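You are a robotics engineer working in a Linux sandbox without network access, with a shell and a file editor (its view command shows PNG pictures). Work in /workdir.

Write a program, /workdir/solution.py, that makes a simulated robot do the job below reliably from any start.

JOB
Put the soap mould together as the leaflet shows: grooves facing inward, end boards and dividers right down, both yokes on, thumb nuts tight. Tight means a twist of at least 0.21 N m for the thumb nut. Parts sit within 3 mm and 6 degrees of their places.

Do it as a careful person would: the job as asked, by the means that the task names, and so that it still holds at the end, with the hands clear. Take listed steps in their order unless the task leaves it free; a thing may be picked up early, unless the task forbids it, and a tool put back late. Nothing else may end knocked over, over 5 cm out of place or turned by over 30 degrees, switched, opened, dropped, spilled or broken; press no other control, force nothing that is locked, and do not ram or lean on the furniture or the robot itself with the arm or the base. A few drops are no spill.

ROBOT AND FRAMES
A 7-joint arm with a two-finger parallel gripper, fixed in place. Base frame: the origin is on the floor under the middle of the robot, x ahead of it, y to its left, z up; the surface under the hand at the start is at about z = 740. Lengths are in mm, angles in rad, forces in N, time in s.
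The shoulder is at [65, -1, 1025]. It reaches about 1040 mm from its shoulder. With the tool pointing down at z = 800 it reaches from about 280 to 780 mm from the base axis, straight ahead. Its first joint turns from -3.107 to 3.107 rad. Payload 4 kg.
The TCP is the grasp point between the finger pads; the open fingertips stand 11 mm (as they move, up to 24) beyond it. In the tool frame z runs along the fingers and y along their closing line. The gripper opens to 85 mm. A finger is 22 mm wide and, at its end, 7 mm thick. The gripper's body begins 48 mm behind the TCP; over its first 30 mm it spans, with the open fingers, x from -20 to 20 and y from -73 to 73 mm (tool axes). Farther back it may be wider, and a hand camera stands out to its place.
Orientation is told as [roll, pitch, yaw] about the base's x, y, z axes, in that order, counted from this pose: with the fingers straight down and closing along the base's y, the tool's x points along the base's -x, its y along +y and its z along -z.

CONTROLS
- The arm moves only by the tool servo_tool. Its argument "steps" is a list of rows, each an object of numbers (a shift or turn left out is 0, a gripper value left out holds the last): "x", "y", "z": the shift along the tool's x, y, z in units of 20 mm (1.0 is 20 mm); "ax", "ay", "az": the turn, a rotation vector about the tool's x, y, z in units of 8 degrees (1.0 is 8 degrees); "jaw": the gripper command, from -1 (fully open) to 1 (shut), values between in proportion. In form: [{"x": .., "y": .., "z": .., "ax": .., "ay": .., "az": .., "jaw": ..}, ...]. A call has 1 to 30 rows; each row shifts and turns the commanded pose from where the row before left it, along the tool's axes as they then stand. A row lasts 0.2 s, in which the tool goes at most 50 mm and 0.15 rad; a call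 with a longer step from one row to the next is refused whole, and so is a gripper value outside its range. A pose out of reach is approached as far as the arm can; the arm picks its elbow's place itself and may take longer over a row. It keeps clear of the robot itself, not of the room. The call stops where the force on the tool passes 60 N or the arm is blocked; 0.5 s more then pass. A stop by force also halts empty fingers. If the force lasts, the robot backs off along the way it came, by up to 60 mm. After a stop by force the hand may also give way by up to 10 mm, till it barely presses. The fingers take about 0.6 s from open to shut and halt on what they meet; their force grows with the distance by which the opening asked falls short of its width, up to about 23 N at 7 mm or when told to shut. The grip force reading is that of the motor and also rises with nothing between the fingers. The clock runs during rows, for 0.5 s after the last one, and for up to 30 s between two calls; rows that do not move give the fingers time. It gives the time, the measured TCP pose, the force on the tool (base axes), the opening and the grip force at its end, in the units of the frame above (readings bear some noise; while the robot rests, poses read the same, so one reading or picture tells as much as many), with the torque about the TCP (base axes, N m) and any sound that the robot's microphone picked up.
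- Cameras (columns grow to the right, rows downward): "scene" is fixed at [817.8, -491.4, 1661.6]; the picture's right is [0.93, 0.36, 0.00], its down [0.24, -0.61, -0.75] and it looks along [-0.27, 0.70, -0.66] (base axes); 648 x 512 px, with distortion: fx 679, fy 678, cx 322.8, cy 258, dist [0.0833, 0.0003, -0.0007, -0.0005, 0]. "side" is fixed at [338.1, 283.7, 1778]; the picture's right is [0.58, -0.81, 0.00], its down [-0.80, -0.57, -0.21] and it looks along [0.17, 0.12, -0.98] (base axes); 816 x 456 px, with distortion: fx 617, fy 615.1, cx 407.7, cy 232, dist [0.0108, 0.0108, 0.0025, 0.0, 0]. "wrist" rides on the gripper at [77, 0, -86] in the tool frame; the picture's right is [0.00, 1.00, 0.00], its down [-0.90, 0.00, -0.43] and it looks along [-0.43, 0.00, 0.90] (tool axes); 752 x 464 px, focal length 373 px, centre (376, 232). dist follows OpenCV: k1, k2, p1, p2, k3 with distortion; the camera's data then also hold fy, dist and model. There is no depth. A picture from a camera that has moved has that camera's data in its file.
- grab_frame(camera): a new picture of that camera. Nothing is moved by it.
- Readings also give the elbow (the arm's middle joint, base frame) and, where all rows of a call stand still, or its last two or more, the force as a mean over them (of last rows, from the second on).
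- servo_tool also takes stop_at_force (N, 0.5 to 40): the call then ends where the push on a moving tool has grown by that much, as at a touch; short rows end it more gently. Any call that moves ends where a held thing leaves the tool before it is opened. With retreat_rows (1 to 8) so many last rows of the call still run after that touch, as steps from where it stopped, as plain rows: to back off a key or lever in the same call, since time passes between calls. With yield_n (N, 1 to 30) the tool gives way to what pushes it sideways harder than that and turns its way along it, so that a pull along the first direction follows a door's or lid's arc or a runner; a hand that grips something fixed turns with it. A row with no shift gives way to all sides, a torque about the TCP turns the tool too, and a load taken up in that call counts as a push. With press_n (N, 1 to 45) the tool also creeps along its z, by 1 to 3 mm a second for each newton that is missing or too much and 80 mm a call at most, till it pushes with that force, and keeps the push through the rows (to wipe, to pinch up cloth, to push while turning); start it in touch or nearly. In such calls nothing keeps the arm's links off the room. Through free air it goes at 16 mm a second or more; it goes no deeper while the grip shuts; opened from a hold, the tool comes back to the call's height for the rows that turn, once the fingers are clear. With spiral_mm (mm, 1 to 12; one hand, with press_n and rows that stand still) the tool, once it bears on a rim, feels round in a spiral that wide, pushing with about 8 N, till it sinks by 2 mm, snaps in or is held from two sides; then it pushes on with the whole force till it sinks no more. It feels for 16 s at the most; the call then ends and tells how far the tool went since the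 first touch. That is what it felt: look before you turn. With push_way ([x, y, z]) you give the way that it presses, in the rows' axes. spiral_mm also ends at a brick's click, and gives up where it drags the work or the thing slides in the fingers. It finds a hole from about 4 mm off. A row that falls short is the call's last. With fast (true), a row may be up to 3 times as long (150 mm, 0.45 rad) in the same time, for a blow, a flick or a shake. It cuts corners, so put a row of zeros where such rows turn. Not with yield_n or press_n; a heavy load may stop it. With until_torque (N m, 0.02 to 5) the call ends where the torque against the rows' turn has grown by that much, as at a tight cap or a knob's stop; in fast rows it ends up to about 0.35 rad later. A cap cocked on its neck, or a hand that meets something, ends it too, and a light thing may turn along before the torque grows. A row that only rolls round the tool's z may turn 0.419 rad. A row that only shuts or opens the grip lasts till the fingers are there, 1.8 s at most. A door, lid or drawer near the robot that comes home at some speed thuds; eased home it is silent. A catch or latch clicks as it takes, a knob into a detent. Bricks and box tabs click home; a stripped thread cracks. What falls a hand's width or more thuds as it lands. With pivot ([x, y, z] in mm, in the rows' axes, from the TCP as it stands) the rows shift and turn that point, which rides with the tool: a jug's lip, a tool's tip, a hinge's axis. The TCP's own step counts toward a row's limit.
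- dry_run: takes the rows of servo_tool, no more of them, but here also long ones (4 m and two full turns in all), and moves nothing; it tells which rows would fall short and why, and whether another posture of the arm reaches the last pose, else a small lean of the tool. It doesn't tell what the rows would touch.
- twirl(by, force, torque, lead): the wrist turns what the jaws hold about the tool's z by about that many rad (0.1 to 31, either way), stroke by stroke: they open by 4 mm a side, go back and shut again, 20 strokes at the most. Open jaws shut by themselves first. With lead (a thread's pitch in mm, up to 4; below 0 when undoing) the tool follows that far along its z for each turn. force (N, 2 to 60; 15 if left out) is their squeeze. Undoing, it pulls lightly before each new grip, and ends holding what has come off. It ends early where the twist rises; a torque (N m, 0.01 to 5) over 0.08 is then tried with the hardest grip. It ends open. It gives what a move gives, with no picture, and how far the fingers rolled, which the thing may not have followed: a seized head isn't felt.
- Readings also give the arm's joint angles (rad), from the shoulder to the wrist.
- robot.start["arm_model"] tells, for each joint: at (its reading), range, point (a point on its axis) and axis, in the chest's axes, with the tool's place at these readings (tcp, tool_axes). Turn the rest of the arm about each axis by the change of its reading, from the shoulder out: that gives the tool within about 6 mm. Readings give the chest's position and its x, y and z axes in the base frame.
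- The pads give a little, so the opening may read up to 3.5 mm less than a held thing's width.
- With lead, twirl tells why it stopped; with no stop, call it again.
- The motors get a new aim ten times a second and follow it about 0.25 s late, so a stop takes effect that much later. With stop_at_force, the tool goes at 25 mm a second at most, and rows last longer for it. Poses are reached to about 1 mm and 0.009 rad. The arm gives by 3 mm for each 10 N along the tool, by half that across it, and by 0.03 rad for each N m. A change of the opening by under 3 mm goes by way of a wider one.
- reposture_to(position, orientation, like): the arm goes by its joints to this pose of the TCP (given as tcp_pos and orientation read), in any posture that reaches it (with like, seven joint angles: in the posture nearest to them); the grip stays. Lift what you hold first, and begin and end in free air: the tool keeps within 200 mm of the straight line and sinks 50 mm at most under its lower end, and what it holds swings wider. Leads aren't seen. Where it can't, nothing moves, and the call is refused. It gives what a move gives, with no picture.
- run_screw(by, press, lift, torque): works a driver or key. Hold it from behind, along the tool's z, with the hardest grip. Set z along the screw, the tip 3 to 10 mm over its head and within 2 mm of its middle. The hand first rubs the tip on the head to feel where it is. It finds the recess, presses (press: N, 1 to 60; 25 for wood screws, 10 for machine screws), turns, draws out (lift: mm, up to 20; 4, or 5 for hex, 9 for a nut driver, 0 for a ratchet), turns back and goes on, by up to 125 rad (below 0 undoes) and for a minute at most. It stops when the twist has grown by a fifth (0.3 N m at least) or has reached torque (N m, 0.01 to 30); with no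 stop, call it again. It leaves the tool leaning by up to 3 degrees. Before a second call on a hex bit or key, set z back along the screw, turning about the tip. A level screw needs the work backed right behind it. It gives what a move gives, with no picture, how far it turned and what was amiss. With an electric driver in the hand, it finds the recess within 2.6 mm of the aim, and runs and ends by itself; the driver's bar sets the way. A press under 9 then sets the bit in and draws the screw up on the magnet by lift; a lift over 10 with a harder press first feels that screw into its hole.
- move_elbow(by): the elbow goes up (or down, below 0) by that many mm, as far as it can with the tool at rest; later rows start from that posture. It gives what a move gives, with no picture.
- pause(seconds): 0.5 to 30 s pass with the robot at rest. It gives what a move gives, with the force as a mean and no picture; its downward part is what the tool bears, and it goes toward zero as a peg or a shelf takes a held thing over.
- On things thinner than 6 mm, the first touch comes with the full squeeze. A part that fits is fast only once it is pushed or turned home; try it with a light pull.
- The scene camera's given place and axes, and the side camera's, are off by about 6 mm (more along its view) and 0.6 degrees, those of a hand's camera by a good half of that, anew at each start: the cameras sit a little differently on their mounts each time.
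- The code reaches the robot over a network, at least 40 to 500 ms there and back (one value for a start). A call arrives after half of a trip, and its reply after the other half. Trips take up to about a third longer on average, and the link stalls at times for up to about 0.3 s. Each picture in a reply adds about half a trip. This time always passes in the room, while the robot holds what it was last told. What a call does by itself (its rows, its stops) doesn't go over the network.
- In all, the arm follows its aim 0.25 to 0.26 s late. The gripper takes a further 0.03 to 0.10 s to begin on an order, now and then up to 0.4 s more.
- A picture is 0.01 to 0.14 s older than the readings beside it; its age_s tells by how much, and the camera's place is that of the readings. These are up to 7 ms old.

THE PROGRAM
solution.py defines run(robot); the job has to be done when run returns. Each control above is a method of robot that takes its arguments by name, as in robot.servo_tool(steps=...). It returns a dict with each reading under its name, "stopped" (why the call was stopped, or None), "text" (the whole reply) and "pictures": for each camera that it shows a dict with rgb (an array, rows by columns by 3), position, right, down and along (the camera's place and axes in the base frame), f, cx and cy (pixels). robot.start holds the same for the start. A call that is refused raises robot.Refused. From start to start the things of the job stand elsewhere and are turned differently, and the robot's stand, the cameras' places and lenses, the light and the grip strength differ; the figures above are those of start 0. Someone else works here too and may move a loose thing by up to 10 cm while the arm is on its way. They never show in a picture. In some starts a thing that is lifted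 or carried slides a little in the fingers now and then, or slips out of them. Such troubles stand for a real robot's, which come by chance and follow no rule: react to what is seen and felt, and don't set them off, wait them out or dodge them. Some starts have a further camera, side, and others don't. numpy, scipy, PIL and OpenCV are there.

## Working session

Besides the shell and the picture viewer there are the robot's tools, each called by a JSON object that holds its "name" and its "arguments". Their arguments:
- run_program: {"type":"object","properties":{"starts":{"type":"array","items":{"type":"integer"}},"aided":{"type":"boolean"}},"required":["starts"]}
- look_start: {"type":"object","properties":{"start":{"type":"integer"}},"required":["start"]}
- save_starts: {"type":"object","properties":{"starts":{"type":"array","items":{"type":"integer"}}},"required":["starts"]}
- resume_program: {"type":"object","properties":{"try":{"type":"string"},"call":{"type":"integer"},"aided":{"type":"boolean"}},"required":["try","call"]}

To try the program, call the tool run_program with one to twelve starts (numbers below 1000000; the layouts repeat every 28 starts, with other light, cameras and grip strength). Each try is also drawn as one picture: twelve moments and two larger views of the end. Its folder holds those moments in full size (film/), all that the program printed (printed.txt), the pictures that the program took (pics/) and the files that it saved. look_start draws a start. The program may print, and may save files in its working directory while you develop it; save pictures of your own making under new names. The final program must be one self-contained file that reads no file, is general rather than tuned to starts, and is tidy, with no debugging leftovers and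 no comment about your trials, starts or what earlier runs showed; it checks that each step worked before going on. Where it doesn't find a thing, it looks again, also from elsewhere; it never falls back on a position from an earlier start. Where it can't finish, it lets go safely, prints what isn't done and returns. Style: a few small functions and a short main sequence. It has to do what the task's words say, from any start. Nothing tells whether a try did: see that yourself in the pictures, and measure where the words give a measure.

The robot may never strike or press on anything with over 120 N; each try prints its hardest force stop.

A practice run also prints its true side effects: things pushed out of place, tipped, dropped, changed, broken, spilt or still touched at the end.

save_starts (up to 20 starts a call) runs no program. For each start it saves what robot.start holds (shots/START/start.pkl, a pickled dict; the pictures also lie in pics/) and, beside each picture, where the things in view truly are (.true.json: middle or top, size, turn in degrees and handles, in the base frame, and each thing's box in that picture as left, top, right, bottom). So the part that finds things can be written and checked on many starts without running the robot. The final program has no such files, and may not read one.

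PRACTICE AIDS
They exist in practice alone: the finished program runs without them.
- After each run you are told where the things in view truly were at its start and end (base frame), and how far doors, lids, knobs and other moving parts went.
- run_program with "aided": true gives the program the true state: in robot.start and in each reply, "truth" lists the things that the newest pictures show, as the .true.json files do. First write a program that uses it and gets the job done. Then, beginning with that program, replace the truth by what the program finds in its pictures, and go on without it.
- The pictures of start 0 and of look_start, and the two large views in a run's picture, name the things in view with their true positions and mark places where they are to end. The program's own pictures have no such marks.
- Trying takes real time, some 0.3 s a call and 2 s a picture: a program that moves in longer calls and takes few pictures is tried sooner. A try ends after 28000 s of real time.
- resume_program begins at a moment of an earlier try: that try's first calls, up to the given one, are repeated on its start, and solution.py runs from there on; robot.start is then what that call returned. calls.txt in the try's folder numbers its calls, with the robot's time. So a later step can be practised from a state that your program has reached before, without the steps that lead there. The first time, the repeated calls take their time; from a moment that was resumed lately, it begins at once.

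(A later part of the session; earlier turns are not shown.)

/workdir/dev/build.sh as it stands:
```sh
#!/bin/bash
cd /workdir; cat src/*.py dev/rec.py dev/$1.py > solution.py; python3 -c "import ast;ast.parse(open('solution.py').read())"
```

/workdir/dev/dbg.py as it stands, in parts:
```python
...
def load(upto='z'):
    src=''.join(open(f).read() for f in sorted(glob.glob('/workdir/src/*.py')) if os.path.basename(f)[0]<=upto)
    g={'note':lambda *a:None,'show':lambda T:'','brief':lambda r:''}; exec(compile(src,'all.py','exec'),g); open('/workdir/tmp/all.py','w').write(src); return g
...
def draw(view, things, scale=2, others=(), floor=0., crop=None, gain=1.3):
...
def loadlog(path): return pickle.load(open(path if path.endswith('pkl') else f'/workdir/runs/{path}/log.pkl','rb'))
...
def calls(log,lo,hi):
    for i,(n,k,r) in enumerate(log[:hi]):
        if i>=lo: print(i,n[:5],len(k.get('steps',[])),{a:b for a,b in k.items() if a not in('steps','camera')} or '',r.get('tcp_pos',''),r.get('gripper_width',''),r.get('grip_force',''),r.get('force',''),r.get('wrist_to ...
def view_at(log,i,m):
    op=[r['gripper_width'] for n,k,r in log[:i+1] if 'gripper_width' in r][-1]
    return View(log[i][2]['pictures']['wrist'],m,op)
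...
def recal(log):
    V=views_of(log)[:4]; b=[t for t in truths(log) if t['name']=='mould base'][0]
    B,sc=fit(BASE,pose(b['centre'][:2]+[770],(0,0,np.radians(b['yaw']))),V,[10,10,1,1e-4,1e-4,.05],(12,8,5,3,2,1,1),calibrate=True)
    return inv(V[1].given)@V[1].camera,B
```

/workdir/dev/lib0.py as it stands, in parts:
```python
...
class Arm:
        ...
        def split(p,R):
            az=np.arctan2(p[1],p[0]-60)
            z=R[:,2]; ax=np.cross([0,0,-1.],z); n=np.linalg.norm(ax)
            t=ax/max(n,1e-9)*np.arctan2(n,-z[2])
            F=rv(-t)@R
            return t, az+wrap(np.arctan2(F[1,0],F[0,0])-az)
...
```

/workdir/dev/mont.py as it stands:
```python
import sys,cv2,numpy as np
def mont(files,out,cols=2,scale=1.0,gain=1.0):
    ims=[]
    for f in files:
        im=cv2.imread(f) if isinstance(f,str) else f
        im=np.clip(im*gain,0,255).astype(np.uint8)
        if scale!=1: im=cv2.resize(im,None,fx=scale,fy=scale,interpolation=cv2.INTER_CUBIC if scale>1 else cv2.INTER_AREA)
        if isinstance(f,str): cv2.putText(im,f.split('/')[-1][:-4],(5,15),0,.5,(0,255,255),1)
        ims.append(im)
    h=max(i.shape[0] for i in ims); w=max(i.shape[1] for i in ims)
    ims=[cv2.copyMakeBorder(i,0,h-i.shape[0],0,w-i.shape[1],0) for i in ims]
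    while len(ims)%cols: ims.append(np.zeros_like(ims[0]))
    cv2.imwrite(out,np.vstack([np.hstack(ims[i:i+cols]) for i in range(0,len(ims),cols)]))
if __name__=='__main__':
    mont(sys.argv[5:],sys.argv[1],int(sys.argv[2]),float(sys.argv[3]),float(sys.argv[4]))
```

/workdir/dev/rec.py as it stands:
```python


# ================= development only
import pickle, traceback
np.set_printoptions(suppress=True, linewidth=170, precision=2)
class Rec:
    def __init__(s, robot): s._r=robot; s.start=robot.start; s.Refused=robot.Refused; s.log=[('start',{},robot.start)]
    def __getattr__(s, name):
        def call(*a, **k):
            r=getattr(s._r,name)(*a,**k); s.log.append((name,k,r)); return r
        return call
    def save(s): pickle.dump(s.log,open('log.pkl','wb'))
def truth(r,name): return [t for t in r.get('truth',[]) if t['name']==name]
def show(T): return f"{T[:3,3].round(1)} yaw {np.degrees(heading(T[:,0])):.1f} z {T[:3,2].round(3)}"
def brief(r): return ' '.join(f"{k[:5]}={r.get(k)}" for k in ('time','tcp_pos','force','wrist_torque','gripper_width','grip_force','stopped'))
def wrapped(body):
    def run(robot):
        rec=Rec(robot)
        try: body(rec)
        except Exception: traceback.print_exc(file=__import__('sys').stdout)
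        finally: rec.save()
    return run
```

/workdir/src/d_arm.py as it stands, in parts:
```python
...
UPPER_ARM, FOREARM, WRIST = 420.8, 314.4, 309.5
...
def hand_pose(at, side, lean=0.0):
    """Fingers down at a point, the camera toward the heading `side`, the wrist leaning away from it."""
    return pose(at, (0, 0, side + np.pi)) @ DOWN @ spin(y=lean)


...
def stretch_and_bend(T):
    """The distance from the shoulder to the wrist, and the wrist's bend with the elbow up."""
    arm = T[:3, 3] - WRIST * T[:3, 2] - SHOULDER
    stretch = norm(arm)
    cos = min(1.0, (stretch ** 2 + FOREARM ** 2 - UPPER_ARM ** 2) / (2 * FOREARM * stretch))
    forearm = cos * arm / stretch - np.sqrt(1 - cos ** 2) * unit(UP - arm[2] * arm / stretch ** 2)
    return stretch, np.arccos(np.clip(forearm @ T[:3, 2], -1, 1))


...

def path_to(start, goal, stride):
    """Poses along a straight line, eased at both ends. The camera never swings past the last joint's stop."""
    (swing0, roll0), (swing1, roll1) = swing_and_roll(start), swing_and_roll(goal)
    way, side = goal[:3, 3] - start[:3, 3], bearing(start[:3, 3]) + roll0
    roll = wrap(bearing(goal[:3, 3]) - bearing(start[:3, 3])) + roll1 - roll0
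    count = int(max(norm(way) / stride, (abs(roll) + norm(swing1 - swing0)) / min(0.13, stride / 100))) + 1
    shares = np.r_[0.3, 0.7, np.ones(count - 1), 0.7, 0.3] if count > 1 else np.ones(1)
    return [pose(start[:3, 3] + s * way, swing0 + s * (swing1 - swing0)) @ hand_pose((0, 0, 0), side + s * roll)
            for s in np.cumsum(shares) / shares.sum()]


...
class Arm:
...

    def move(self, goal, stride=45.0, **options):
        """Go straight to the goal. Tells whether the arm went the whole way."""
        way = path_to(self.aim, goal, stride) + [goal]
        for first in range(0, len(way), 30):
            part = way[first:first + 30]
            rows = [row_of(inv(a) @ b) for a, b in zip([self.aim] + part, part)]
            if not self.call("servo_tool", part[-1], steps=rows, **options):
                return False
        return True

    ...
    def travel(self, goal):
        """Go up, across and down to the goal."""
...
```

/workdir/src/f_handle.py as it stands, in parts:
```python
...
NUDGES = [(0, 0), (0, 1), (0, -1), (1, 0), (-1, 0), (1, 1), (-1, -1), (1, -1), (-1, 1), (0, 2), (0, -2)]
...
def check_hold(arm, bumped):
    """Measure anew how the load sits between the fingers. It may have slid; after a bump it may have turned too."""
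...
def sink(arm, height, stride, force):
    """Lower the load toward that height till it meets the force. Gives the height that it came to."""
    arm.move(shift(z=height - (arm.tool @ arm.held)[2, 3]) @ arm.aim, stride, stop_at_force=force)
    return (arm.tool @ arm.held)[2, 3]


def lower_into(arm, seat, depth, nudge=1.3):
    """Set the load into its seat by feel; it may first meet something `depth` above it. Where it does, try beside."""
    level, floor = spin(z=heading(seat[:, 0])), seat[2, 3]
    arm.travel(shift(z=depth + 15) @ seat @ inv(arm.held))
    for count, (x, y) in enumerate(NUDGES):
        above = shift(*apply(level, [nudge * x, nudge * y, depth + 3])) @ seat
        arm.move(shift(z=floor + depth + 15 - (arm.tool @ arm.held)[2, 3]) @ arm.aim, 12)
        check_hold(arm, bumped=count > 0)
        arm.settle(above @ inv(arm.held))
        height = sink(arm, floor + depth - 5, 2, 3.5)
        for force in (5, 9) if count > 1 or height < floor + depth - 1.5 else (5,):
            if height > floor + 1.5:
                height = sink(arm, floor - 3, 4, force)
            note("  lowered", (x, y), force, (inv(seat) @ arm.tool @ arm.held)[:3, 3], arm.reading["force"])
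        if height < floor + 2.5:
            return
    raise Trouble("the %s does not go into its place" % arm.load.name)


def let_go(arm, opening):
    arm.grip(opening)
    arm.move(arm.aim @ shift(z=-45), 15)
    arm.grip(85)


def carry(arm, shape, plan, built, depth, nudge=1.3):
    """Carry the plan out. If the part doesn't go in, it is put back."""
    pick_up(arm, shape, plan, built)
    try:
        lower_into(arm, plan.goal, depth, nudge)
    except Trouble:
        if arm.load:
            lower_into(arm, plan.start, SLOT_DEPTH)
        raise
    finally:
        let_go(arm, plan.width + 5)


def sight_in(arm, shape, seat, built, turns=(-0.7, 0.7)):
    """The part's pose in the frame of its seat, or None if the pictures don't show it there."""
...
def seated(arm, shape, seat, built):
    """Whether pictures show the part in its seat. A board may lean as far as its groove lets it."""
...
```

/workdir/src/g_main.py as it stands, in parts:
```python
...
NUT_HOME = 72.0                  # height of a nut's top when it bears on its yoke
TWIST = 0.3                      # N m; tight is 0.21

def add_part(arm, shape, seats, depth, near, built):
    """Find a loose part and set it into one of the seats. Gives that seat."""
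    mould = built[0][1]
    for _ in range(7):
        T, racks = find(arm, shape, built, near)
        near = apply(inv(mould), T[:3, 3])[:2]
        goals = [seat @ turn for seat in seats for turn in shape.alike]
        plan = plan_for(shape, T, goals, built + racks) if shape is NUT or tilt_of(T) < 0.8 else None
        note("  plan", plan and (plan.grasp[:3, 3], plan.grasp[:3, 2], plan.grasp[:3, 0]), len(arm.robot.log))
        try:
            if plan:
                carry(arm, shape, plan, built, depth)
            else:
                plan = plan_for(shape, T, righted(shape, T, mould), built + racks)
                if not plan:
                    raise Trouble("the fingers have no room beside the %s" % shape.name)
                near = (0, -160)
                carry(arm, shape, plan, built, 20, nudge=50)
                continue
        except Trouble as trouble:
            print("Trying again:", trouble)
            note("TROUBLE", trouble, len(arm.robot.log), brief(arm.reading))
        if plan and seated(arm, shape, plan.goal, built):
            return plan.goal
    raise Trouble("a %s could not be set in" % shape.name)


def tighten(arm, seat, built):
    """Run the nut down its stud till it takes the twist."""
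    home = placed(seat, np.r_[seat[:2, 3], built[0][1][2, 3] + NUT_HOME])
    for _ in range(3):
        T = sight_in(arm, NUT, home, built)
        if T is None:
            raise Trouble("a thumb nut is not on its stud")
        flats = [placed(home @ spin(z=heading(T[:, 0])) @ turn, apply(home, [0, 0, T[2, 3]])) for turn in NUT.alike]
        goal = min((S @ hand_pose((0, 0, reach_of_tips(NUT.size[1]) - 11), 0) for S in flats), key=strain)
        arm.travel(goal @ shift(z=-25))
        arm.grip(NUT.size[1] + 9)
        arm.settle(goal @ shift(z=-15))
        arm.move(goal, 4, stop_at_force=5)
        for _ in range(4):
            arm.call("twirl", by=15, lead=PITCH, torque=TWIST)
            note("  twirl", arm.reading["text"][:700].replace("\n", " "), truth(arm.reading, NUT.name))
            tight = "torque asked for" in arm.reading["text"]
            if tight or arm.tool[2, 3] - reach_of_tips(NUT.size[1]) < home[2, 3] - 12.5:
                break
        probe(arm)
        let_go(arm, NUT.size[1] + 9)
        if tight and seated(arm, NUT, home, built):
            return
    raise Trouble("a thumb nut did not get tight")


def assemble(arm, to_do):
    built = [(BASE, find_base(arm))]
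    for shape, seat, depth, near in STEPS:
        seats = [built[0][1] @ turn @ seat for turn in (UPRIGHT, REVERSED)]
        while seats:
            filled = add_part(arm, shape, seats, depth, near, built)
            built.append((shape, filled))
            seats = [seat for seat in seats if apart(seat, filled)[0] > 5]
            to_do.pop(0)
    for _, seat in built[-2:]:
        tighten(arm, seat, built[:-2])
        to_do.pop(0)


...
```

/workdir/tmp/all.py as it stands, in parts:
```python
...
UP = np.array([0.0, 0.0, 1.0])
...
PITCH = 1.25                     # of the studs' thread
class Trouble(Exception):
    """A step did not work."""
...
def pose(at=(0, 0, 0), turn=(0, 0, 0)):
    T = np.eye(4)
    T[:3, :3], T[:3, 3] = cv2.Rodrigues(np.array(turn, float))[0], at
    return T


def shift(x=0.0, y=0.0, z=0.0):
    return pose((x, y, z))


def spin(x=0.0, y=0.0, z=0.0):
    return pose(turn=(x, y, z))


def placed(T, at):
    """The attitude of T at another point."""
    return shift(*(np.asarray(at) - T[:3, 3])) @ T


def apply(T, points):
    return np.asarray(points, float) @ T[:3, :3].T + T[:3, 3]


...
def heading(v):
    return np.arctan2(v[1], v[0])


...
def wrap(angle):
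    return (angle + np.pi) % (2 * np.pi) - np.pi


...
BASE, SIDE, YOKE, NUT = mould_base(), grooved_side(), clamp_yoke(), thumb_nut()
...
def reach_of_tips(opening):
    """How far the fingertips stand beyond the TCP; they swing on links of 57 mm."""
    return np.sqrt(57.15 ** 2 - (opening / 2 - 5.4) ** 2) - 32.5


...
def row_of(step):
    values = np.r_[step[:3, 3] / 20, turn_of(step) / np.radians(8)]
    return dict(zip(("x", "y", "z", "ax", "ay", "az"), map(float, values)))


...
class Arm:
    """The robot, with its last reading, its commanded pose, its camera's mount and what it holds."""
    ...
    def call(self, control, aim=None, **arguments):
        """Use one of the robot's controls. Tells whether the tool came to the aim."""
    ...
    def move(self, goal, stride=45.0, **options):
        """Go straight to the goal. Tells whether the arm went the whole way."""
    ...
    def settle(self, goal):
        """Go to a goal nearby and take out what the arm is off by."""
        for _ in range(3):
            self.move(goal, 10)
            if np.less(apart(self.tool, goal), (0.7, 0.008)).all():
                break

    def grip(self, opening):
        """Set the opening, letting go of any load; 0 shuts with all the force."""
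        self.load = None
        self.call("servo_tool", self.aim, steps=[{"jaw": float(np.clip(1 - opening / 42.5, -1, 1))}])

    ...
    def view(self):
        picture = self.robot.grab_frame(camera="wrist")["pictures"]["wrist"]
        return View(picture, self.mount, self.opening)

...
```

```bash
cd /workdir/dev; grep -h gripped ../runs/0{09,10,11}*/notes.txt | awk '{for(i=1;i<=NF;i++){if($i~/^gripp=/)w=substr($i,7);if($i~/^grip_=/)g=substr($i,7)}; if(w>10&&w<13)printf "%s ",g}'; echo; grep -h seated ../runs/011_start7/notes.txt | head -6; cat > v1.py <<'EOF'
from dbg import *
log=loadlog('011_start7'); m,B=recal(log)
idx=[i for i in range(220,330) if log[i][0]=='grab_frame']
print(idx)
ims=[draw(view_at(log,i,m),[],2)[250:850,400:1100] for i in (idx[1],idx[2])]
i=[i for i in range(344,380) if log[i][0]=='grab_frame'][2]
ims.append(draw(view_at(log,i,m),[],2)[100:700,400:1100])
mont(ims,'/workdir/tmp/m.png',3,.9)
for t in log[idx[2]][2]['truth']:
    if t['name'] in('end board','grooved side','clamp yoke'): print(t['name'],apply(inv(B),t['centre']).round(1),t['tilt'],t['foot_top_z'])
calls(log,229,237)
EOF
python3 v1.py
```

```text
24.6 25.3 43.8 43.2 36.2 35.8 38.3 37.7 43.9 44.2 30.6 31.3 35.6 35.6 35.9 28.1 27.7 23.8 23.8 22.9 22.6 25.2 25.5 27.5 27.6 
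  seated [-0.29  0.32 -0.56] [-0.24  0.03 -0.2 ] 0.85
  seated [ 0.29  0.04 -0.18] [ 0.19 -0.35  0.05] 0.71
  seated [-0.64 -0.27 -0.68] [-2.09  1.24  0.11] 0.62
  seated [-1.09 -0.9  -0.41] [-3.19  0.64  0.29] 0.52
  seated [-0.98  0.13 -0.72] [-2.5   0.29 -0.13] 0.65
  seated [ 0.73 -0.26 -0.2 ] [-1.69  0.95 -0.54] 0.57
[222, 233, 240, 248, 255, 263, 271, 279, 287, 295, 303, 311, 320, 329]
grooved side [-0.4 36.4 19.6] 0 [762.0, 817.0]
end board [-64.6   0.2  26.6] 0 [770.0, 825.0]
clamp yoke [-88.7   0.2  89.6] 0 [851.0, 869.0]
grooved side [ -0.2 -35.7  19.6] 0 [762.0, 817.0]
end board [63.4  1.2 26.6] 0 [770.0, 825.0]
clamp yoke [-144.4  -45.9  -19.4] 90 [740.0, 762.0]
229 servo 7  [549.4, -86.6, 884.0] 21.9 27.3 [0.2, 0.0, -0.8] [0.01, 0.0, -0.01] 
230 servo 14  [475.2, -363.7, 883.3] 21.9 27.8 [0.3, 0.3, -0.7] [0.02, 0.0, 0.01] 
231 servo 2  [475.3, -363.7, 878.3] 21.9 27.9 [0.5, 0.1, -0.2] [0.0, -0.02, 0.0] 
232 servo 2  [475.4, -363.6, 878.5] 21.9 28.3 [-0.2, 0.2, -0.9] [0.0, 0.0, 0.0] 
233 grab_ 0       
234 servo 6  [475.1, -364.6, 866.6] 21.9 27.9 [0.1, -0.4, -0.8] [0.0, 0.02, 0.03] 
235 servo 2  [475.1, -364.5, 866.3] 21.9 27.9 [0.2, -0.2, -0.8] [0.03, 0.02, 0.01] 
236 servo 9 {'stop_at_force': 3.5} [474.5, -364.5, 857.8] 21.9 28.0 [0.3, -0.2, -1.6] [-0.01, -0.02, -0.01] 
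```

View /workdir/tmp/m.png

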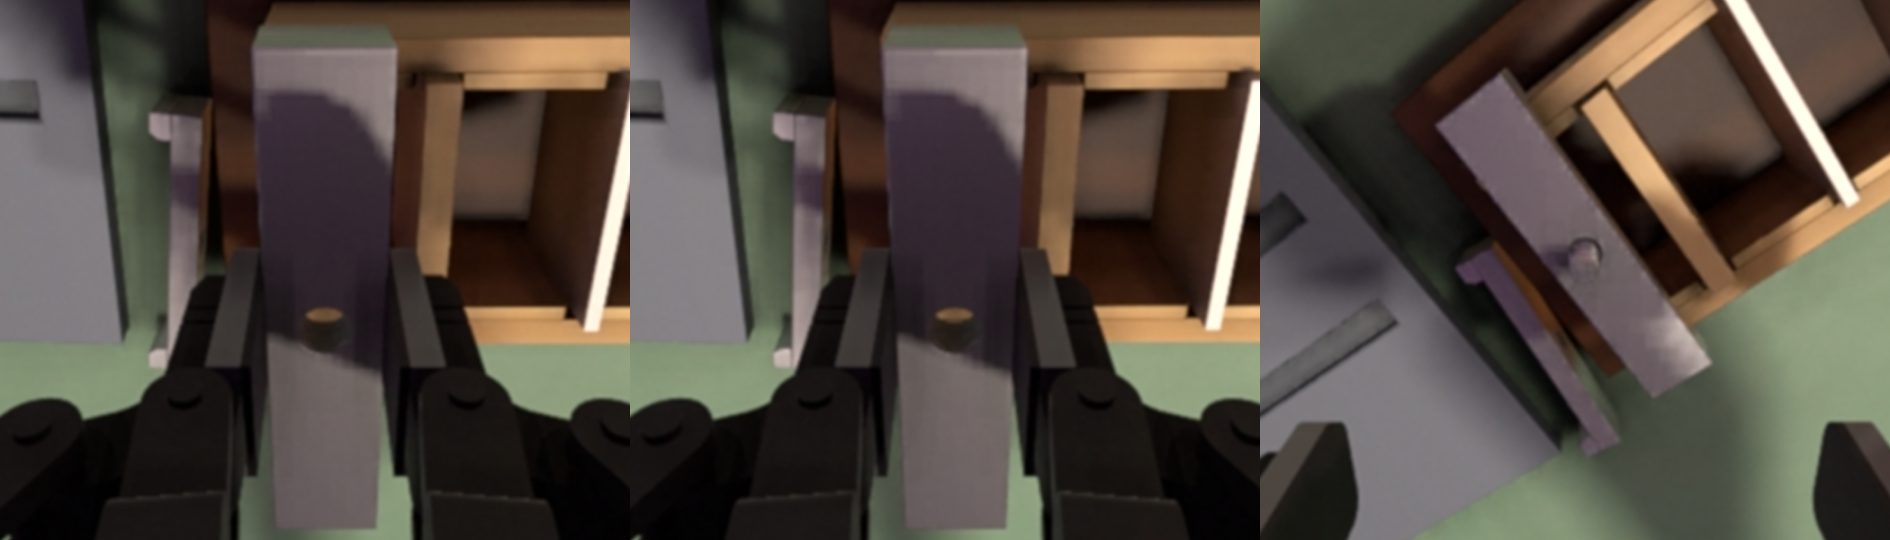

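```bash
cd /workdir; sed -n 236,240p runs/011_start7/calls.txt | cut -c1-200; cat > dev/ex8.py <<'EOF'
LOG=open('notes.txt','w')
def note(*a): print(*a,file=LOG,flush=True)
@wrapped
def run(robot):
    arm=Arm(robot); print(brief(arm.reading)); z0=arm.tool[2,3]; home=arm.tool.copy()
    def feel(n,**k):
        down=(arm.tool[:3,:3].T@-UP).tolist()
        arm.call('servo_tool',steps=[{'x':0.0}]*n,push_way=down,**k)
        t=arm.reading['text']; print('feel',n,k,brief(arm.reading),'|',t[t.index('chest axes')+62:][:300].replace('\n',' '))
    feel(2,press_n=10,spiral_mm=3)
    if arm.tool[2,3]>z0-8: feel(2,press_n=10,spiral_mm=3)
    for dx,dy in((1,1.5),(-2,0),(0,-1)):
        arm.move(shift(dx,dy,19)@home,10)
        arm.move(shift(z=-35)@arm.aim,3,stop_at_force=4); print('down',brief(arm.reading))
        for k in range(3):
            if arm.tool[2,3]>z0-8: feel(2,press_n=10,spiral_mm=3)
EOF
dev/build.sh ex8
```

```text
236 461.6 s servo_tool
237 463.6 s servo_tool
238 465.4 s servo_tool
239 467.4 s servo_tool
240 467.6 s grab_frame
```

{"name": "resume_program", "arguments": {"try": "011_start7", "call": 237, "aided": true}}

```text
start 7: the program ran to its end; ended at 496 s after 10 calls; force stops 0; side effects: mould yoke0 is still touched; picture: runs/012_start7/film.png
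truly, at the start (base frame, mm): grooved side middle [627.0, -229.0, 771.0], turned -137.0 degrees; end board middle [269.0, -590.0, 771.0], turned -135.0 degrees; divider middle [199.0, -661.0, 771.0], turned -135.0 degrees; clamp yoke middle [548.0, -87.0, 748.0], turned 23.0 degrees; grooved side middle [664.0, -269.0, 771.0], turned 43.0 degrees; end board middle [308.0, -629.0, 771.0], turned -135.0 degrees; divider middle [238.0, -700.0, 771.0], turned -135.0 degrees; clamp yoke middle [481.0, -293.0, 751.0], turned 128.0 degrees; thumb nut middle [191.0, -553.0, 759.0], turned 46.0 degrees; thumb nut middle [148.0, -642.0, 759.0], turned 137.0 degrees; dividers board middle [234.0, -626.0, 746.0], turned -135.0 degrees; mould base middle [411.0, -428.0, 791.0], turned -135.0 degrees
truly, at the end (base frame, mm): grooved side middle [437.0, -453.0, 790.0], turned 45.0 degrees; end board middle [456.0, -383.0, 797.0], turned -45.0 degrees; divider middle [396.0, -443.0, 797.0], turned -45.0 degrees; clamp yoke middle [475.0, -363.0, 828.0], turned -45.0 degrees; grooved side middle [385.0, -402.0, 790.0], turned -135.0 degrees; end board middle [366.0, -473.0, 797.0], turned -45.0 degrees; divider middle [427.0, -413.0, 797.0], turned -45.0 degrees; clamp yoke middle [481.0, -293.0, 751.0], turned 128.0 degrees; thumb nut middle [190.0, -551.0, 759.0], turned 45.0 degrees; thumb nut middle [147.0, -640.0, 759.0], turned 137.0 degrees; mould base middle [411.0, -428.0, 791.0], turned -135.0 degrees; sides board middle [626.0, -229.0, 746.0], turned -137.0 degrees; mould leaflet middle [665.0, -624.0, 873.0], turned -137.0 degrees; dividers board middle [232.0, -623.0, 746.0], turned -135.0 degrees
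row 4: the force on the tool changed by as much as was asked; the commanded pose now lies on the row's line, as far along as the tool got
feel 2 {'press_n': 10, 'spiral_mm': 3} time=464.7 tcp_p=[473.1, -361.6, 856.2] force=[0.9, 0.1, 1.1] wrist=[-0.04, 0.03, 0.0] gripp=22.0 grip_=28.0 stopp=stopped in row 2: it sank and bears again, or is held from two sides; the commanded pose is now the measured one | ] stopped in row 2: it sank and bears again, or is held from two sides; the commanded pose is now the measured one
down time=469.7 tcp_p=[476.0, -363.5, 871.3] force=[-0.8, -0.4, 0.6] wrist=[0.03, -0.03, -0.01] gripp=22.0 grip_=27.7 stopp=stopped in row 11: the force on the tool changed by as much as was asked; the commanded pose now lies on the row's line, as far along as the tool got
feel 2 {'press_n': 10, 'spiral_mm': 3} time=476.0 tcp_p=[472.9, -362.9, 846.2] force=[-0.7, -0.1, 0.7] wrist=[-0.02, -0.03, 0.0] gripp=22.0 grip_=27.9 stopp=stopped in row 2: it sank and bears again, or is held from two sides; the commanded pose is now the measured one | ] stopped in row 2: it sank and bears again, or is held from two sides; the commanded pose is now the measured one
down time=481.2 tcp_p=[473.3, -365.4, 871.1] force=[-1.4, 0.0, 0.6] wrist=[-0.03, 0.01, 0.0] gripp=22.0 grip_=28.0 stopp=stopped in row 11: the force on the tool changed by as much as was asked; the commanded pose now lies on the row's line, as far along as the tool got
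feel 2 {'press_n': 10, 'spiral_mm': 3} time=485.8 tcp_p=[472.8, -363.2, 846.1] force=[-0.7, 0.4, 0.6] wrist=[-0.03, -0.01, 0.0] gripp=22.0 grip_=27.9 stopp=stopped in row 2: it sank and bears again, or is held from two sides; the commanded pose is now the measured one | ] stopped in row 2: it sank and bears again, or is held from two sides; the commanded pose is now the measured one
down time=490.9 tcp_p=[474.5, -365.9, 871.3] force=[-0.6, 0.0, 1.0] wrist=[0.01, 0.02, -0.02] gripp=22.0 grip_=27.8 stopp=stopped in row 10: the force on the tool changed by as much as was asked; the commanded pose now lies on the row's line, as far along as the tool got
feel 2 {'press_n': 10, 'spiral_mm': 3} time=496.4 tcp_p=[473.8, -362.1, 856.1] force=[-0.2, -0.7, -0.4] wrist=[-0.01, 0.03, 0.01] gripp=22.0 grip_=27.9 stopp=stopped in row 2: it sank and bears again, or is held from two sides; the commanded pose is now the measured one | ] stopped in row 2: it sank and bears again, or is held from two sides; the commanded pose is now the measured one
```

```bash
cd /workdir; cat > dev/ex8.py <<'EOF'
LOG=open('notes.txt','w')
def note(*a): print(*a,file=LOG,flush=True)
@wrapped
def run(robot):
    arm=Arm(robot); home=arm.tool.copy(); print(home[:3,3])
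    def wiggle(a,force):
        way=[shift(*(r*a*np.array([np.cos(t),np.sin(t),0])))@arm.aim for t in (0,1.05,2.1) for r in (.5,1,.5,0,-.5,-1,-.5,0)]
        rows=[row_of(inv(p)@q) for p,q in zip([arm.aim]+way,way)]
        arm.call('servo_tool',steps=rows,push_way=(-arm.tool[2,:3]).tolist(),press_n=force)
        print('  wiggle',arm.tool[:3,3],arm.reading['force'],str(arm.reading['stopped'])[:60])
    c=np.array([472.9,-363.0])
    for k in range(9):
        t=k*2.4; r=1.5 if k<7 else 2.6
        arm.settle(placed(home,np.r_[c+r*np.array([np.cos(t),np.sin(t)]),875]))
        arm.move(shift(z=-34)@arm.aim,3,stop_at_force=4); print('down',arm.tool[:3,3])
        for k in range(3):
            if arm.tool[2,3]>847.5: wiggle(2,6)
EOF
dev/build.sh ex8
```

```text
(no output)
```

{"name": "resume_program", "arguments": {"try": "011_start7", "call": 237}}

```text
start 7: the program ran to its end; ended at 626 s after 57 calls; force stops 0; side effects: mould yoke0 is still touched; picture: runs/013_start7/film.png
truly, at the start (base frame, mm): grooved side middle [627.0, -229.0, 771.0], turned -137.0 degrees; end board middle [269.0, -590.0, 771.0], turned -135.0 degrees; divider middle [199.0, -661.0, 771.0], turned -135.0 degrees; clamp yoke middle [548.0, -87.0, 748.0], turned 23.0 degrees; grooved side middle [664.0, -269.0, 771.0], turned 43.0 degrees; end board middle [308.0, -629.0, 771.0], turned -135.0 degrees; divider middle [238.0, -700.0, 771.0], turned -135.0 degrees; clamp yoke middle [481.0, -293.0, 751.0], turned 128.0 degrees; thumb nut middle [191.0, -553.0, 759.0], turned 46.0 degrees; thumb nut middle [148.0, -642.0, 759.0], turned 137.0 degrees; dividers board middle [234.0, -626.0, 746.0], turned -135.0 degrees; mould base middle [411.0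, -428.0, 791.0], turned -135.0 degrees
truly, at the end (base frame, mm): grooved side middle [437.0, -453.0, 790.0], turned 45.0 degrees; end board middle [456.0, -383.0, 797.0], turned -45.0 degrees; divider middle [395.0, -442.0, 797.0], turned -45.0 degrees; clamp yoke middle [478.0, -363.0, 844.0], turned -45.0 degrees; grooved side middle [385.0, -402.0, 790.0], turned -135.0 degrees; end board middle [366.0, -473.0, 797.0], turned -45.0 degrees; divider middle [427.0, -413.0, 797.0], turned -45.0 degrees; clamp yoke middle [481.0, -293.0, 751.0], turned 128.0 degrees; thumb nut middle [190.0, -551.0, 759.0], turned 45.0 degrees; thumb nut middle [147.0, -640.0, 759.0], turned 137.0 degrees; mould base middle [411.0, -428.0, 791.0], turned -135.0 degrees; sides board middle [626.0, -229.0, 746.0], turned -137.0 degrees; mould leaflet middle [665.0, -624.0, 873.0], turned -137.0 degrees; dividers board middle [232.0, -623.0, 746.0], turned -135.0 degrees
[ 474.3 -365.   871.1]
down [ 475.6 -362.3  871.3]
  wiggle [ 474.9 -363.3  856.2] [-2.1, -1.6, 4.3] None
  wiggle [ 474.9 -363.3  856.2] [-1.8, -1.1, 3.6] None
  wiggle [ 474.9 -363.3  856.2] [-1.6, -2.2, 3.8] None
down [ 472.  -362.9  856.1]
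  wiggle [ 472.1 -362.8  856. ] [0.3, -1.5, 5.9] None
  wiggle [ 472.2 -362.8  856. ] [0.4, -0.4, 5.4] None
  wiggle [ 472.1 -362.7  856. ] [2.3, -0.6, 4.8] None
down [ 473.4 -364.4  856.1]
  wiggle [ 473.2 -364.2  846.4] [0.6, 2.1, 3.7] None
down [ 473.3 -361.5  856.2]
  wiggle [ 473.4 -362.1  846.3] [0.2, -0.6, 6.1] None
down [ 471.8 -363.1  856.2]
  wiggle [ 472.3 -362.8  846.3] [1.0, -1.2, 4.4] None
down [ 474.3 -363.   856.1]
  wiggle [ 474.7 -363.2  856.1] [-1.6, 0.6, 4.8] None
  wiggle [ 474.7 -363.2  856.1] [-2.0, -0.2, 5.7] None
  wiggle [ 474.7 -363.2  856.1] [-1.5, 0.2, 5.5] None
down [ 472.2 -360.2  871.2]
  wiggle [ 471.9 -360.9  871.1] [-0.7, -1.0, 4.3] None
  wiggle [ 472.4 -362.3  856.1] [0.2, -2.3, 6.0] None
  wiggle [ 472.6 -362.1  856.1] [2.1, -2.0, 4.2] None
down [ 471.1 -365.1  871.2]
  wiggle [ 473.  -366.4  871.3] [0.1, 0.3, 6.5] None
  wiggle [ 472.1 -366.2  871. ] [-0.3, 0.1, 5.2] None
  wiggle [ 472.1 -366.3  871. ] [-0.6, 0.0, 3.9] None
down [ 476.3 -361.4  871.1]
  wiggle [ 476.5 -361.8  871. ] [0.3, 0.0, 5.7] None
  wiggle [ 476.7 -362.2  871.1] [0.2, 0.6, 5.8] None
  wiggle [ 476.7 -362.2  871.1] [0.2, -0.4, 5.1] None
```

```bash
cd /workdir; cat > dev/ex8.py <<'EOF'
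LOG=open('notes.txt','w')
def note(*a): print(*a,file=LOG,flush=True)
@wrapped
def run(robot):
    arm=Arm(robot); home=arm.tool.copy()
    def wiggle(a,force,t0):
        way=[shift(*(r*a*np.array([np.cos(t+t0),np.sin(t+t0),0])))@arm.aim for t in (0,1.57) for r in np.r_[1:4,3:-4:-1,-3:1]/3]
        rows=[row_of(inv(p)@q) for p,q in zip([arm.aim]+way,way)]
        arm.call('servo_tool',steps=rows,push_way=(-arm.tool[2,:3]).tolist(),press_n=force)
        return arm.tool[2,3].round()
    c=np.array([472.9,-363.0])
    for k in range(14):
        t=k*2.4; r=1.4
        arm.settle(placed(home,np.r_[c+r*np.array([np.cos(t),np.sin(t)]),875]))
        arm.move(shift(z=-34)@arm.aim,3,stop_at_force=4); p=arm.tool[:3,3].copy(); out=[]
        if k<9:
            for j in range(3):
                if arm.tool[2,3]>847.5: out.append(wiggle(3.2,3,.78*j))
        elif 850<p[2]<860:
            arm.grip(26); arm.call('pause',seconds=1.0); arm.view(); out=[(t['centre'],t['yaw'],t['tilt']) for t in truth(robot.log[-1][2],'clamp yoke') if t['centre'][2]>800]
            z=out[0][0][2]; arm.move(placed(arm.aim,np.r_[c,z+28]),5); arm.grip(0)
        print('down',p-[*c,0],out,arm.tool[:2,3]-c)
EOF
dev/build.sh ex8
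```

```text
(no output)
```

{"name": "resume_program", "arguments": {"try": "011_start7", "call": 237, "aided": true}}

```text
start 7: the program ran to its end; ended at 639 s after 76 calls; force stops 0; side effects: mould yoke0 is still touched; picture: runs/014_start7/film.png
truly, at the start (base frame, mm): grooved side middle [627.0, -229.0, 771.0], turned -137.0 degrees; end board middle [269.0, -590.0, 771.0], turned -135.0 degrees; divider middle [199.0, -661.0, 771.0], turned -135.0 degrees; clamp yoke middle [548.0, -87.0, 748.0], turned 23.0 degrees; grooved side middle [664.0, -269.0, 771.0], turned 43.0 degrees; end board middle [308.0, -629.0, 771.0], turned -135.0 degrees; divider middle [238.0, -700.0, 771.0], turned -135.0 degrees; clamp yoke middle [481.0, -293.0, 751.0], turned 128.0 degrees; thumb nut middle [191.0, -553.0, 759.0], turned 46.0 degrees; thumb nut middle [148.0, -642.0, 759.0], turned 137.0 degrees; dividers board middle [234.0, -626.0, 746.0], turned -135.0 degrees; mould base middle [411.0, -428.0, 791.0], turned -135.0 degrees
truly, at the end (base frame, mm): grooved side middle [437.0, -453.0, 790.0], turned 45.0 degrees; end board middle [456.0, -382.0, 797.0], turned -45.0 degrees; divider middle [396.0, -443.0, 797.0], turned -45.0 degrees; clamp yoke middle [476.0, -364.0, 843.0], turned -45.0 degrees; grooved side middle [385.0, -402.0, 790.0], turned -135.0 degrees; end board middle [366.0, -473.0, 797.0], turned -45.0 degrees; divider middle [426.0, -412.0, 797.0], turned -45.0 degrees; clamp yoke middle [481.0, -293.0, 751.0], turned 128.0 degrees; thumb nut middle [190.0, -551.0, 759.0], turned 45.0 degrees; thumb nut middle [147.0, -640.0, 759.0], turned 137.0 degrees; mould base middle [411.0, -427.0, 791.0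], turned -135.0 degrees; sides board middle [626.0, -229.0, 746.0], turned -137.0 degrees; mould leaflet middle [665.0, -624.0, 873.0], turned -137.0 degrees; dividers board middle [232.0, -623.0, 746.0], turned -135.0 degrees
down [  2.4   0.9 871.2] [np.float64(856.0), np.float64(848.0), np.float64(847.0)] [ 1.7 -0.2]
down [ -0.4   0.4 856.2] [np.float64(846.0)] [-0.2  0.4]
down [ -0.6  -0.6 856.4] [np.float64(856.0), np.float64(846.0)] [-0.5 -0.5]
down [  0.8   0.7 855.7] [np.float64(846.0)] [1. 0.]
down [ -1.1  -0.1 856.3] [np.float64(846.0)] [-0.6  0. ]
down [  1.5   0.  856.3] [np.float64(846.0)] [ 1.2 -0.1]
down [ -0.8   1.9 871.1] [np.float64(856.0), np.float64(852.0), np.float64(846.0)] [0.  1.5]
down [ -1.1   0.1 856. ] [np.float64(846.0)] [-0.7 -0.2]
down [  0.    0.7 846.2] [] [0.  0.7]
down [ -0.9   0.5 856.1] [([474.0, -364.0, 818.0], -45.0, 0)] [-0.8  0. ]
down [  1.4  -1.1 870.7] [] [ 1.4 -1.1]
down [ -0.4   0.2 845.8] [] [-0.4  0.2]
down [ -0.9  -0.1 855.8] [([474.0, -363.0, 818.0], -45.0, 0)] [ 0.5 -0.2]
down [  2.1   0.  870.3] [] [2.1 0. ]
```

```bash
cd /workdir; python3 - <<'EOF'
p='src/d_arm.py'; s=open(p).read()
s=s.replace("cos = min(1.0, (stretch ** 2 + FOREARM ** 2 - UPPER_ARM ** 2) / (2 * FOREARM * stretch))","cos = np.clip((stretch ** 2 + FOREARM ** 2 - UPPER_ARM ** 2) / (2 * FOREARM * stretch), -1, 1)")
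s=s.replace('''def path_to(start, goal, stride):''','''def path_to(start, goal, stride, last_joint):''')
s=s.replace('''    way, side = goal[:3, 3]''','''    roll0 = last_joint + wrap(roll0 - last_joint)
    roll1 = roll0 + wrap(roll1 - roll0) if abs(roll1) > 2.7 else roll1
    way, side = goal[:3, 3]''')
s=s.replace("path_to(self.aim, goal, stride) + [goal]",'path_to(self.aim, goal, stride, self.reading["joint angles"][6]) + [goal]')
s=s.replace('''        way = path_to(self.aim, goal, stride, self.reading["joint angles"][6]) + [goal]
        for first in range(0, len(way), 30):
            part = way[first:first + 30]
            rows = [row_of(inv(a) @ b) for a, b in zip([self.aim] + part, part)]
            if not self.call("servo_tool", part[-1], steps=rows, **options):
                return False
        return True
''','''        way = path_to(self.aim, goal, stride, self.reading["joint angles"][6]) + [goal]
        return all(self.follow(way[first:first + 30], **options) for first in range(0, len(way), 30))
''')
s=s.replace('''    def move(self, goal''','''    def follow(self, way, **options):
        rows = [row_of(inv(a) @ b) for a, b in zip([self.aim] + way, way)]
        return self.call("servo_tool", None if "press_n" in options else way[-1], steps=rows, **options)

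    def move(self, goal''')
open(p,'w').write(s)
p='src/f_handle.py'; s=open(p).read()
a=s.index('def lower_into'); b=s.index('def let_go')
s=s[:a]+'''def wiggle(arm, angle):
    """Press the load down lightly and slide it to and fro. Gives the height that it came to."""
    swings = np.r_[1:4, 3:-4:-1, -3:1] * 1.1
    arm.follow([shift(*apply(spin(z=angle + turn), [swing, 0, 0])) @ arm.aim for turn in (0, np.pi / 2) for swing in swings],
               press_n=3, push_way=(-arm.tool[2, :3]).tolist())
    return (arm.tool @ arm.held)[2, 3]


def lower_into(arm, seat, depth, nudge=1.3, on_stud=False):
    """Set the load into its seat by feel; it may first meet something `depth` above it. Where it does, try beside."""
    level, floor = spin(z=heading(seat[:, 0])), seat[2, 3]
    arm.travel(shift(z=depth + 15) @ seat @ inv(arm.held))
    for count, (x, y) in enumerate(NUDGES):
        arm.move(shift(z=floor + depth + 15 - (arm.tool @ arm.held)[2, 3]) @ arm.aim, 12)
        check_hold(arm, bumped=count > 0)
        arm.settle(shift(*apply(level, [nudge * x, nudge * y, depth + 3])) @ seat @ inv(arm.held))
        height = sink(arm, floor + depth - 5, 2, 3.5)
        entered = height < floor + depth - 1.5
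        for force in (5, 9)[:2 - on_stud] if entered or count > 1 else ():
            if height > floor + 1.5:
                height = sink(arm, floor - 3, 4, force)
        note("  lowered", (x, y), entered, (inv(seat) @ arm.tool @ arm.held)[:3, 3], arm.reading["force"])
        for turn in range(5 if entered else 2) if on_stud else ():
            if height > floor + 2.5:
                height = wiggle(arm, turn * 0.8)
                note("  wiggled", (inv(seat) @ arm.tool @ arm.held)[:3, 3], arm.reading["force"])
        if height < floor + 2.5 or on_stud and height < floor + depth - 12:    # on its stud it drops the rest
            return
    raise Trouble("the %s does not go into its place" % arm.load.name)


'''+s[b:]
s=s.replace("def carry(arm, shape, plan, built, depth, nudge=1.3):","def carry(arm, shape, plan, built, depth, **options):").replace("lower_into(arm, plan.goal, depth, nudge)","lower_into(arm, plan.goal, depth, **options)")
open(p,'w').write(s)
p='src/g_main.py'; s=open(p).read()
s=s.replace("carry(arm, shape, plan, built, depth)","carry(arm, shape, plan, built, depth, on_stud=shape in (YOKE, NUT))")
s=s.replace("TWIST = 0.3                      # N m; tight is 0.21","TIGHT = 0.21                     # N m")
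a=s.index('def tighten'); b=s.index('def assemble')
s=s[:a]+'''def last_twist(arm):
    """Grip the nut and turn it on little by little. Gives the greatest twist that it took."""
    arm.move(min((arm.aim @ turn for turn in NUT.alike), key=strain))
    arm.grip(0)
    most = 0.0
    for _ in range(14):
        arm.move(arm.aim @ spin(z=0.025))
        twists = [arm.robot.pause(seconds=0.5)["wrist_torque"][2] for _ in range(5)]
        note("  twist", np.mean(twists), brief(arm.reading))
        most = max(most, np.mean(twists))
        if most > TIGHT + 0.05:
            break
    return most


def tighten(arm, seat, built):
    """Run the nut down its stud till it takes the twist."""
    home = placed(seat, np.r_[seat[:2, 3], built[0][1][2, 3] + NUT_HOME])
    tips, opening = reach_of_tips(NUT.size[1]), NUT.size[1] + 12
    for _ in range(3):
        T = sight_in(arm, NUT, home, built)
        if T is None:
            raise Trouble("a thumb nut is not on its stud")
        nut = home @ pose((0, 0, max(T[2, 3], 0)), (0, 0, heading(T[:, 0])))
        goal = min((nut @ turn @ hand_pose((0, 0, tips - 11), 0) for turn in NUT.alike), key=strain)
        arm.travel(goal @ shift(z=-25))
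        arm.grip(opening)
        arm.settle(goal @ shift(z=-15))
        arm.move(goal, 4, stop_at_force=5)
        for _ in range(4):
            arm.call("twirl", by=15, lead=PITCH, torque=TIGHT + 0.07)
            note("  twirl", arm.reading["text"].split("]]")[-1].replace("\\n", " "), arm.tool[2, 3] - tips - home[2, 3])
            if arm.reading["stopped"] or arm.tool[2, 3] - tips < home[2, 3] - 12.5:
                break
        twist = last_twist(arm)
        let_go(arm, opening)
        if twist > TIGHT + 0.02 and seated(arm, NUT, home, built):
            return
    raise Trouble("a thumb nut did not get tight")


'''+s[b:]
open(p,'w').write(s)
EOF
cat > dev/full.py <<'EOF'
LOG=open('notes.txt','w')
def note(*a): print(*a,file=LOG,flush=True)
run=wrapped(run)
EOF
dev/build.sh full; grep -h "examined\|^base" runs/011*/notes.txt | awk '{print $2,$3,substr($NF,1,4)}' | sed 's/\[[^ ]*//' | tr '\n' ';'
```

```text
first  0.86; 38.1 0.89;grooved side 0.72;grooved side 0.70;end board 0.67;end board 0.74;divider  0.72;divider  0.68;clamp yoke 0.71;clamp yoke 0.46;clamp yoke 0.76;thumb nut 0.71;thumb nut 0.64;first  0.83; 411. 0.85;grooved side 0.74;grooved side 0.76;end board 0.75;end board 0.76;divider  0.72;divider  0.69;clamp yoke 0.81;clamp yoke 0.81;clamp yoke 0.69;clamp yoke 0.79;clamp yoke 0.81;thumb nut 0.71;thumb nut 0.69;
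```

{"name": "run_program", "arguments": {"starts": [0,9,25,23], "aided": true}}

```text
start 0: the program ran to its end; ended at 1262 s after 619 calls; force stops 0; side effects: none; picture: runs/015_start0/film.png
truly, at the start (base frame, mm): grooved side middle [289.0, 640.0, 771.0], turned -42.0 degrees; end board middle [654.0, 263.0, 771.0], turned -46.0 degrees; divider middle [723.0, 191.0, 771.0], turned -46.0 degrees; clamp yoke middle [155.0, 570.0, 755.0], turned -142.0 degrees; grooved side middle [326.0, 681.0, 771.0], turned 138.0 degrees; end board middle [693.0, 301.0, 771.0], turned -46.0 degrees; divider middle [763.0, 229.0, 771.0], turned -46.0 degrees; clamp yoke middle [252.0, 465.0, 748.0], turned 130.0 degrees; thumb nut middle [538.0, 220.0, 750.0], turned 90.0 degrees; thumb nut middle [699.0, 127.0, 759.0], turned 111.0 degrees; sides board middle [289.0, 640.0, 746.0], turned -42.0 degrees; mould base middle [499.0, 411.0, 791.0], turned -45.0 degrees
truly, at the end (base frame, mm): grooved side middle [524.0, 436.0, 789.0], turned 135.0 degrees; end board middle [453.0, 455.0, 797.0], turned 45.0 degrees; divider middle [483.0, 425.0, 797.0], turned 45.0 degrees; clamp yoke middle [562.0, 347.0, 818.0], turned -135.0 degrees; grooved side middle [473.0, 384.0, 789.0], turned -45.0 degrees; end board middle [544.0, 366.0, 797.0], turned 45.0 degrees; divider middle [514.0, 395.0, 797.0], turned 45.0 degrees; clamp yoke middle [434.0, 474.0, 818.0], turned 45.0 degrees; thumb nut middle [562.0, 347.0, 834.0], turned 34.0 degrees; thumb nut middle [434.0, 474.0, 842.0], turned 151.0 degrees; mould base middle [498.0, 410.0, 791.0], turned -45.0 degrees; dividers board middle [688.0, 227.0, 746.0], turned -46.0 degrees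; mould leaflet middle [726.0, 624.0, 873.0], turned -47.0 degrees; sides board middle [289.0, 640.0, 746.0], turned -42.0 degrees
Stopped: a thumb nut did not get tight. Not done: tighten a thumb nut; tighten a thumb nut.

start 9: the program ran to its end; ended at 1242 s after 627 calls; force stops 0; side effects: none; picture: runs/015_start9/film.png
truly, at the start (base frame, mm): grooved side middle [560.0, -302.0, 771.0], turned -133.0 degrees; end board middle [201.0, -647.0, 771.0], turned -138.0 degrees; divider middle [126.0, -713.0, 771.0], turned -138.0 degrees; clamp yoke middle [572.0, -138.0, 752.0], turned 161.0 degrees; grooved side middle [600.0, -340.0, 771.0], turned 47.0 degrees; end board middle [237.0, -688.0, 771.0], turned -138.0 degrees; divider middle [163.0, -754.0, 771.0], turned -138.0 degrees; clamp yoke middle [488.0, -306.0, 760.0], turned -113.0 degrees; thumb nut middle [190.0, -600.0, 759.0], turned -174.0 degrees; thumb nut middle [52.0, -664.0, 759.0], turned -172.0 degrees; sides board middle [560.0, -302.0, 746.0], turned -133.0 degrees; mould base middle [340.0, -499.0, 791.0], turned -135.0 degrees
truly, at the end (base frame, mm): grooved side middle [365.0, -523.0, 789.0], turned 45.0 degrees; end board middle [384.0, -452.0, 797.0], turned -45.0 degrees; divider middle [324.0, -513.0, 797.0], turned -45.0 degrees; clamp yoke middle [276.0, -561.0, 818.0], turned 135.0 degrees; grooved side middle [314.0, -473.0, 789.0], turned -135.0 degrees; end board middle [294.0, -543.0, 797.0], turned -45.0 degrees; divider middle [354.0, -483.0, 797.0], turned -45.0 degrees; clamp yoke middle [403.0, -434.0, 818.0], turned -44.0 degrees; thumb nut middle [403.0, -434.0, 842.0], turned 170.0 degrees; thumb nut middle [276.0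, -562.0, 834.0], turned -128.0 degrees; mould base middle [340.0, -498.0, 791.0], turned -135.0 degrees; dividers board middle [165.0, -682.0, 746.0], turned -138.0 degrees; mould leaflet middle [548.0, -739.0, 873.0], turned -134.0 degrees; sides board middle [560.0, -302.0, 746.0], turned -133.0 degrees
Stopped: a thumb nut did not get tight. Not done: tighten a thumb nut; tighten a thumb nut.

start 25: the program ran to its end; ended at 1752 s after 753 calls; force stops 0; side effects: none; picture: runs/015_start25/film.png
truly, at the start (base frame, mm): grooved side middle [639.0, -228.0, 771.0], turned -129.0 degrees; end board middle [269.0, -584.0, 771.0], turned -137.0 degrees; divider middle [196.0, -652.0, 771.0], turned -137.0 degrees; clamp yoke middle [645.0, -99.0, 756.0], turned -48.0 degrees; grooved side middle [682.0, -262.0, 771.0], turned 51.0 degrees; end board middle [307.0, -624.0, 771.0], turned -137.0 degrees; divider middle [234.0, -692.0, 771.0], turned -137.0 degrees; clamp yoke middle [433.0, -211.0, 748.0], turned -148.0 degrees; thumb nut middle [175.0, -522.0, 753.0], turned 51.0 degrees; thumb nut middle [115.0, -602.0, 759.0], turned -152.0 degrees; mould base middle [411.0, -428.0, 791.0], turned -135.0 degrees; dividers board middle [233.0, -618.0, 746.0], turned -137.0 degrees
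truly, at the end (base frame, mm): grooved side middle [437.0, -453.0, 789.0], turned 45.0 degrees; end board middle [366.0, -473.0, 797.0], turned -45.0 degrees; divider middle [427.0, -413.0, 797.0], turned -45.0 degrees; clamp yoke middle [475.0, -364.0, 818.0], turned -45.0 degrees; grooved side middle [386.0, -402.0, 789.0], turned -135.0 degrees; end board middle [457.0, -382.0, 797.0], turned -45.0 degrees; divider middle [396.0, -442.0, 797.0], turned -45.0 degrees; clamp yoke middle [347.0, -491.0, 818.0], turned 135.0 degrees; thumb nut middle [475.0, -364.0, 834.0], turned 43.0 degrees; thumb nut middle [347.0, -491.0, 834.0], turned -173.0 degrees; mould base middle [411.0, -428.0, 791.0], turned -135.0 degrees; sides board middle [640.0, -228.0, 746.0], turned -129.0 degrees; mould leaflet middle [608.0, -669.0, 873.0], turned -130.0 degrees; dividers board middle [233.0, -619.0, 746.0], turned -137.0 degrees
Trying again: the fingers missed the clamp yoke
The mould is together and both thumb nuts are tight.

start 23: the program ran to its end; ended at 1789 s after 727 calls; force stops 0; side effects: none; picture: runs/015_start23/film.png
truly, at the start (base frame, mm): grooved side middle [591.0, -269.0, 771.0], turned -135.0 degrees; end board middle [234.0, -626.0, 771.0], turned -135.0 degrees; divider middle [163.0, -697.0, 771.0], turned -135.0 degrees; clamp yoke middle [630.0, -139.0, 755.0], turned 18.0 degrees; grooved side middle [630.0, -308.0, 771.0], turned 45.0 degrees; end board middle [273.0, -665.0, 771.0], turned -135.0 degrees; divider middle [202.0, -735.0, 771.0], turned -135.0 degrees; clamp yoke middle [460.0, -228.0, 751.0], turned -138.0 degrees; thumb nut middle [184.0, -475.0, 747.0], turned 45.0 degrees; thumb nut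 middle [77.0, -658.0, 759.0], turned -12.0 degrees; sides board middle [591.0, -269.0, 746.0], turned -135.0 degrees
truly, at the end (base frame, mm): grooved side middle [400.0, -488.0, 789.0], turned 45.0 degrees; end board middle [420.0, -417.0, 797.0], turned -45.0 degrees; divider middle [359.0, -477.0, 797.0], turned -45.0 degrees; clamp yoke middle [311.0, -526.0, 818.0], turned -45.0 degrees; grooved side middle [349.0, -437.0, 789.0], turned -135.0 degrees; end board middle [329.0, -507.0, 797.0], turned -45.0 degrees; divider middle [390.0, -447.0, 797.0], turned -45.0 degrees; clamp yoke middle [438.0, -399.0, 825.0], turned 135.0 degrees; thumb nut middle [311.0, -526.0, 834.0], turned -20.0 degrees; thumb nut middle [438.0, -399.0, 842.0], turned 27.0 degrees; mould base middle [375.0, -462.0, 791.0], turned -135.0 degrees; dividers board middle [198.0, -661.0, 746.0], turned -135.0 degrees; mould leaflet middle [627.0, -651.0, 873.0], turned -136.0 degrees; sides board middle [591.0, -269.0, 746.0], turned -135.0 degrees
Trying again: the clamp yoke slipped out of the fingers
Trying again: the fingers have no room beside the clamp yoke
Stopped: a thumb nut did not get tight. Not done: tighten a thumb nut; tighten a thumb nut.
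```

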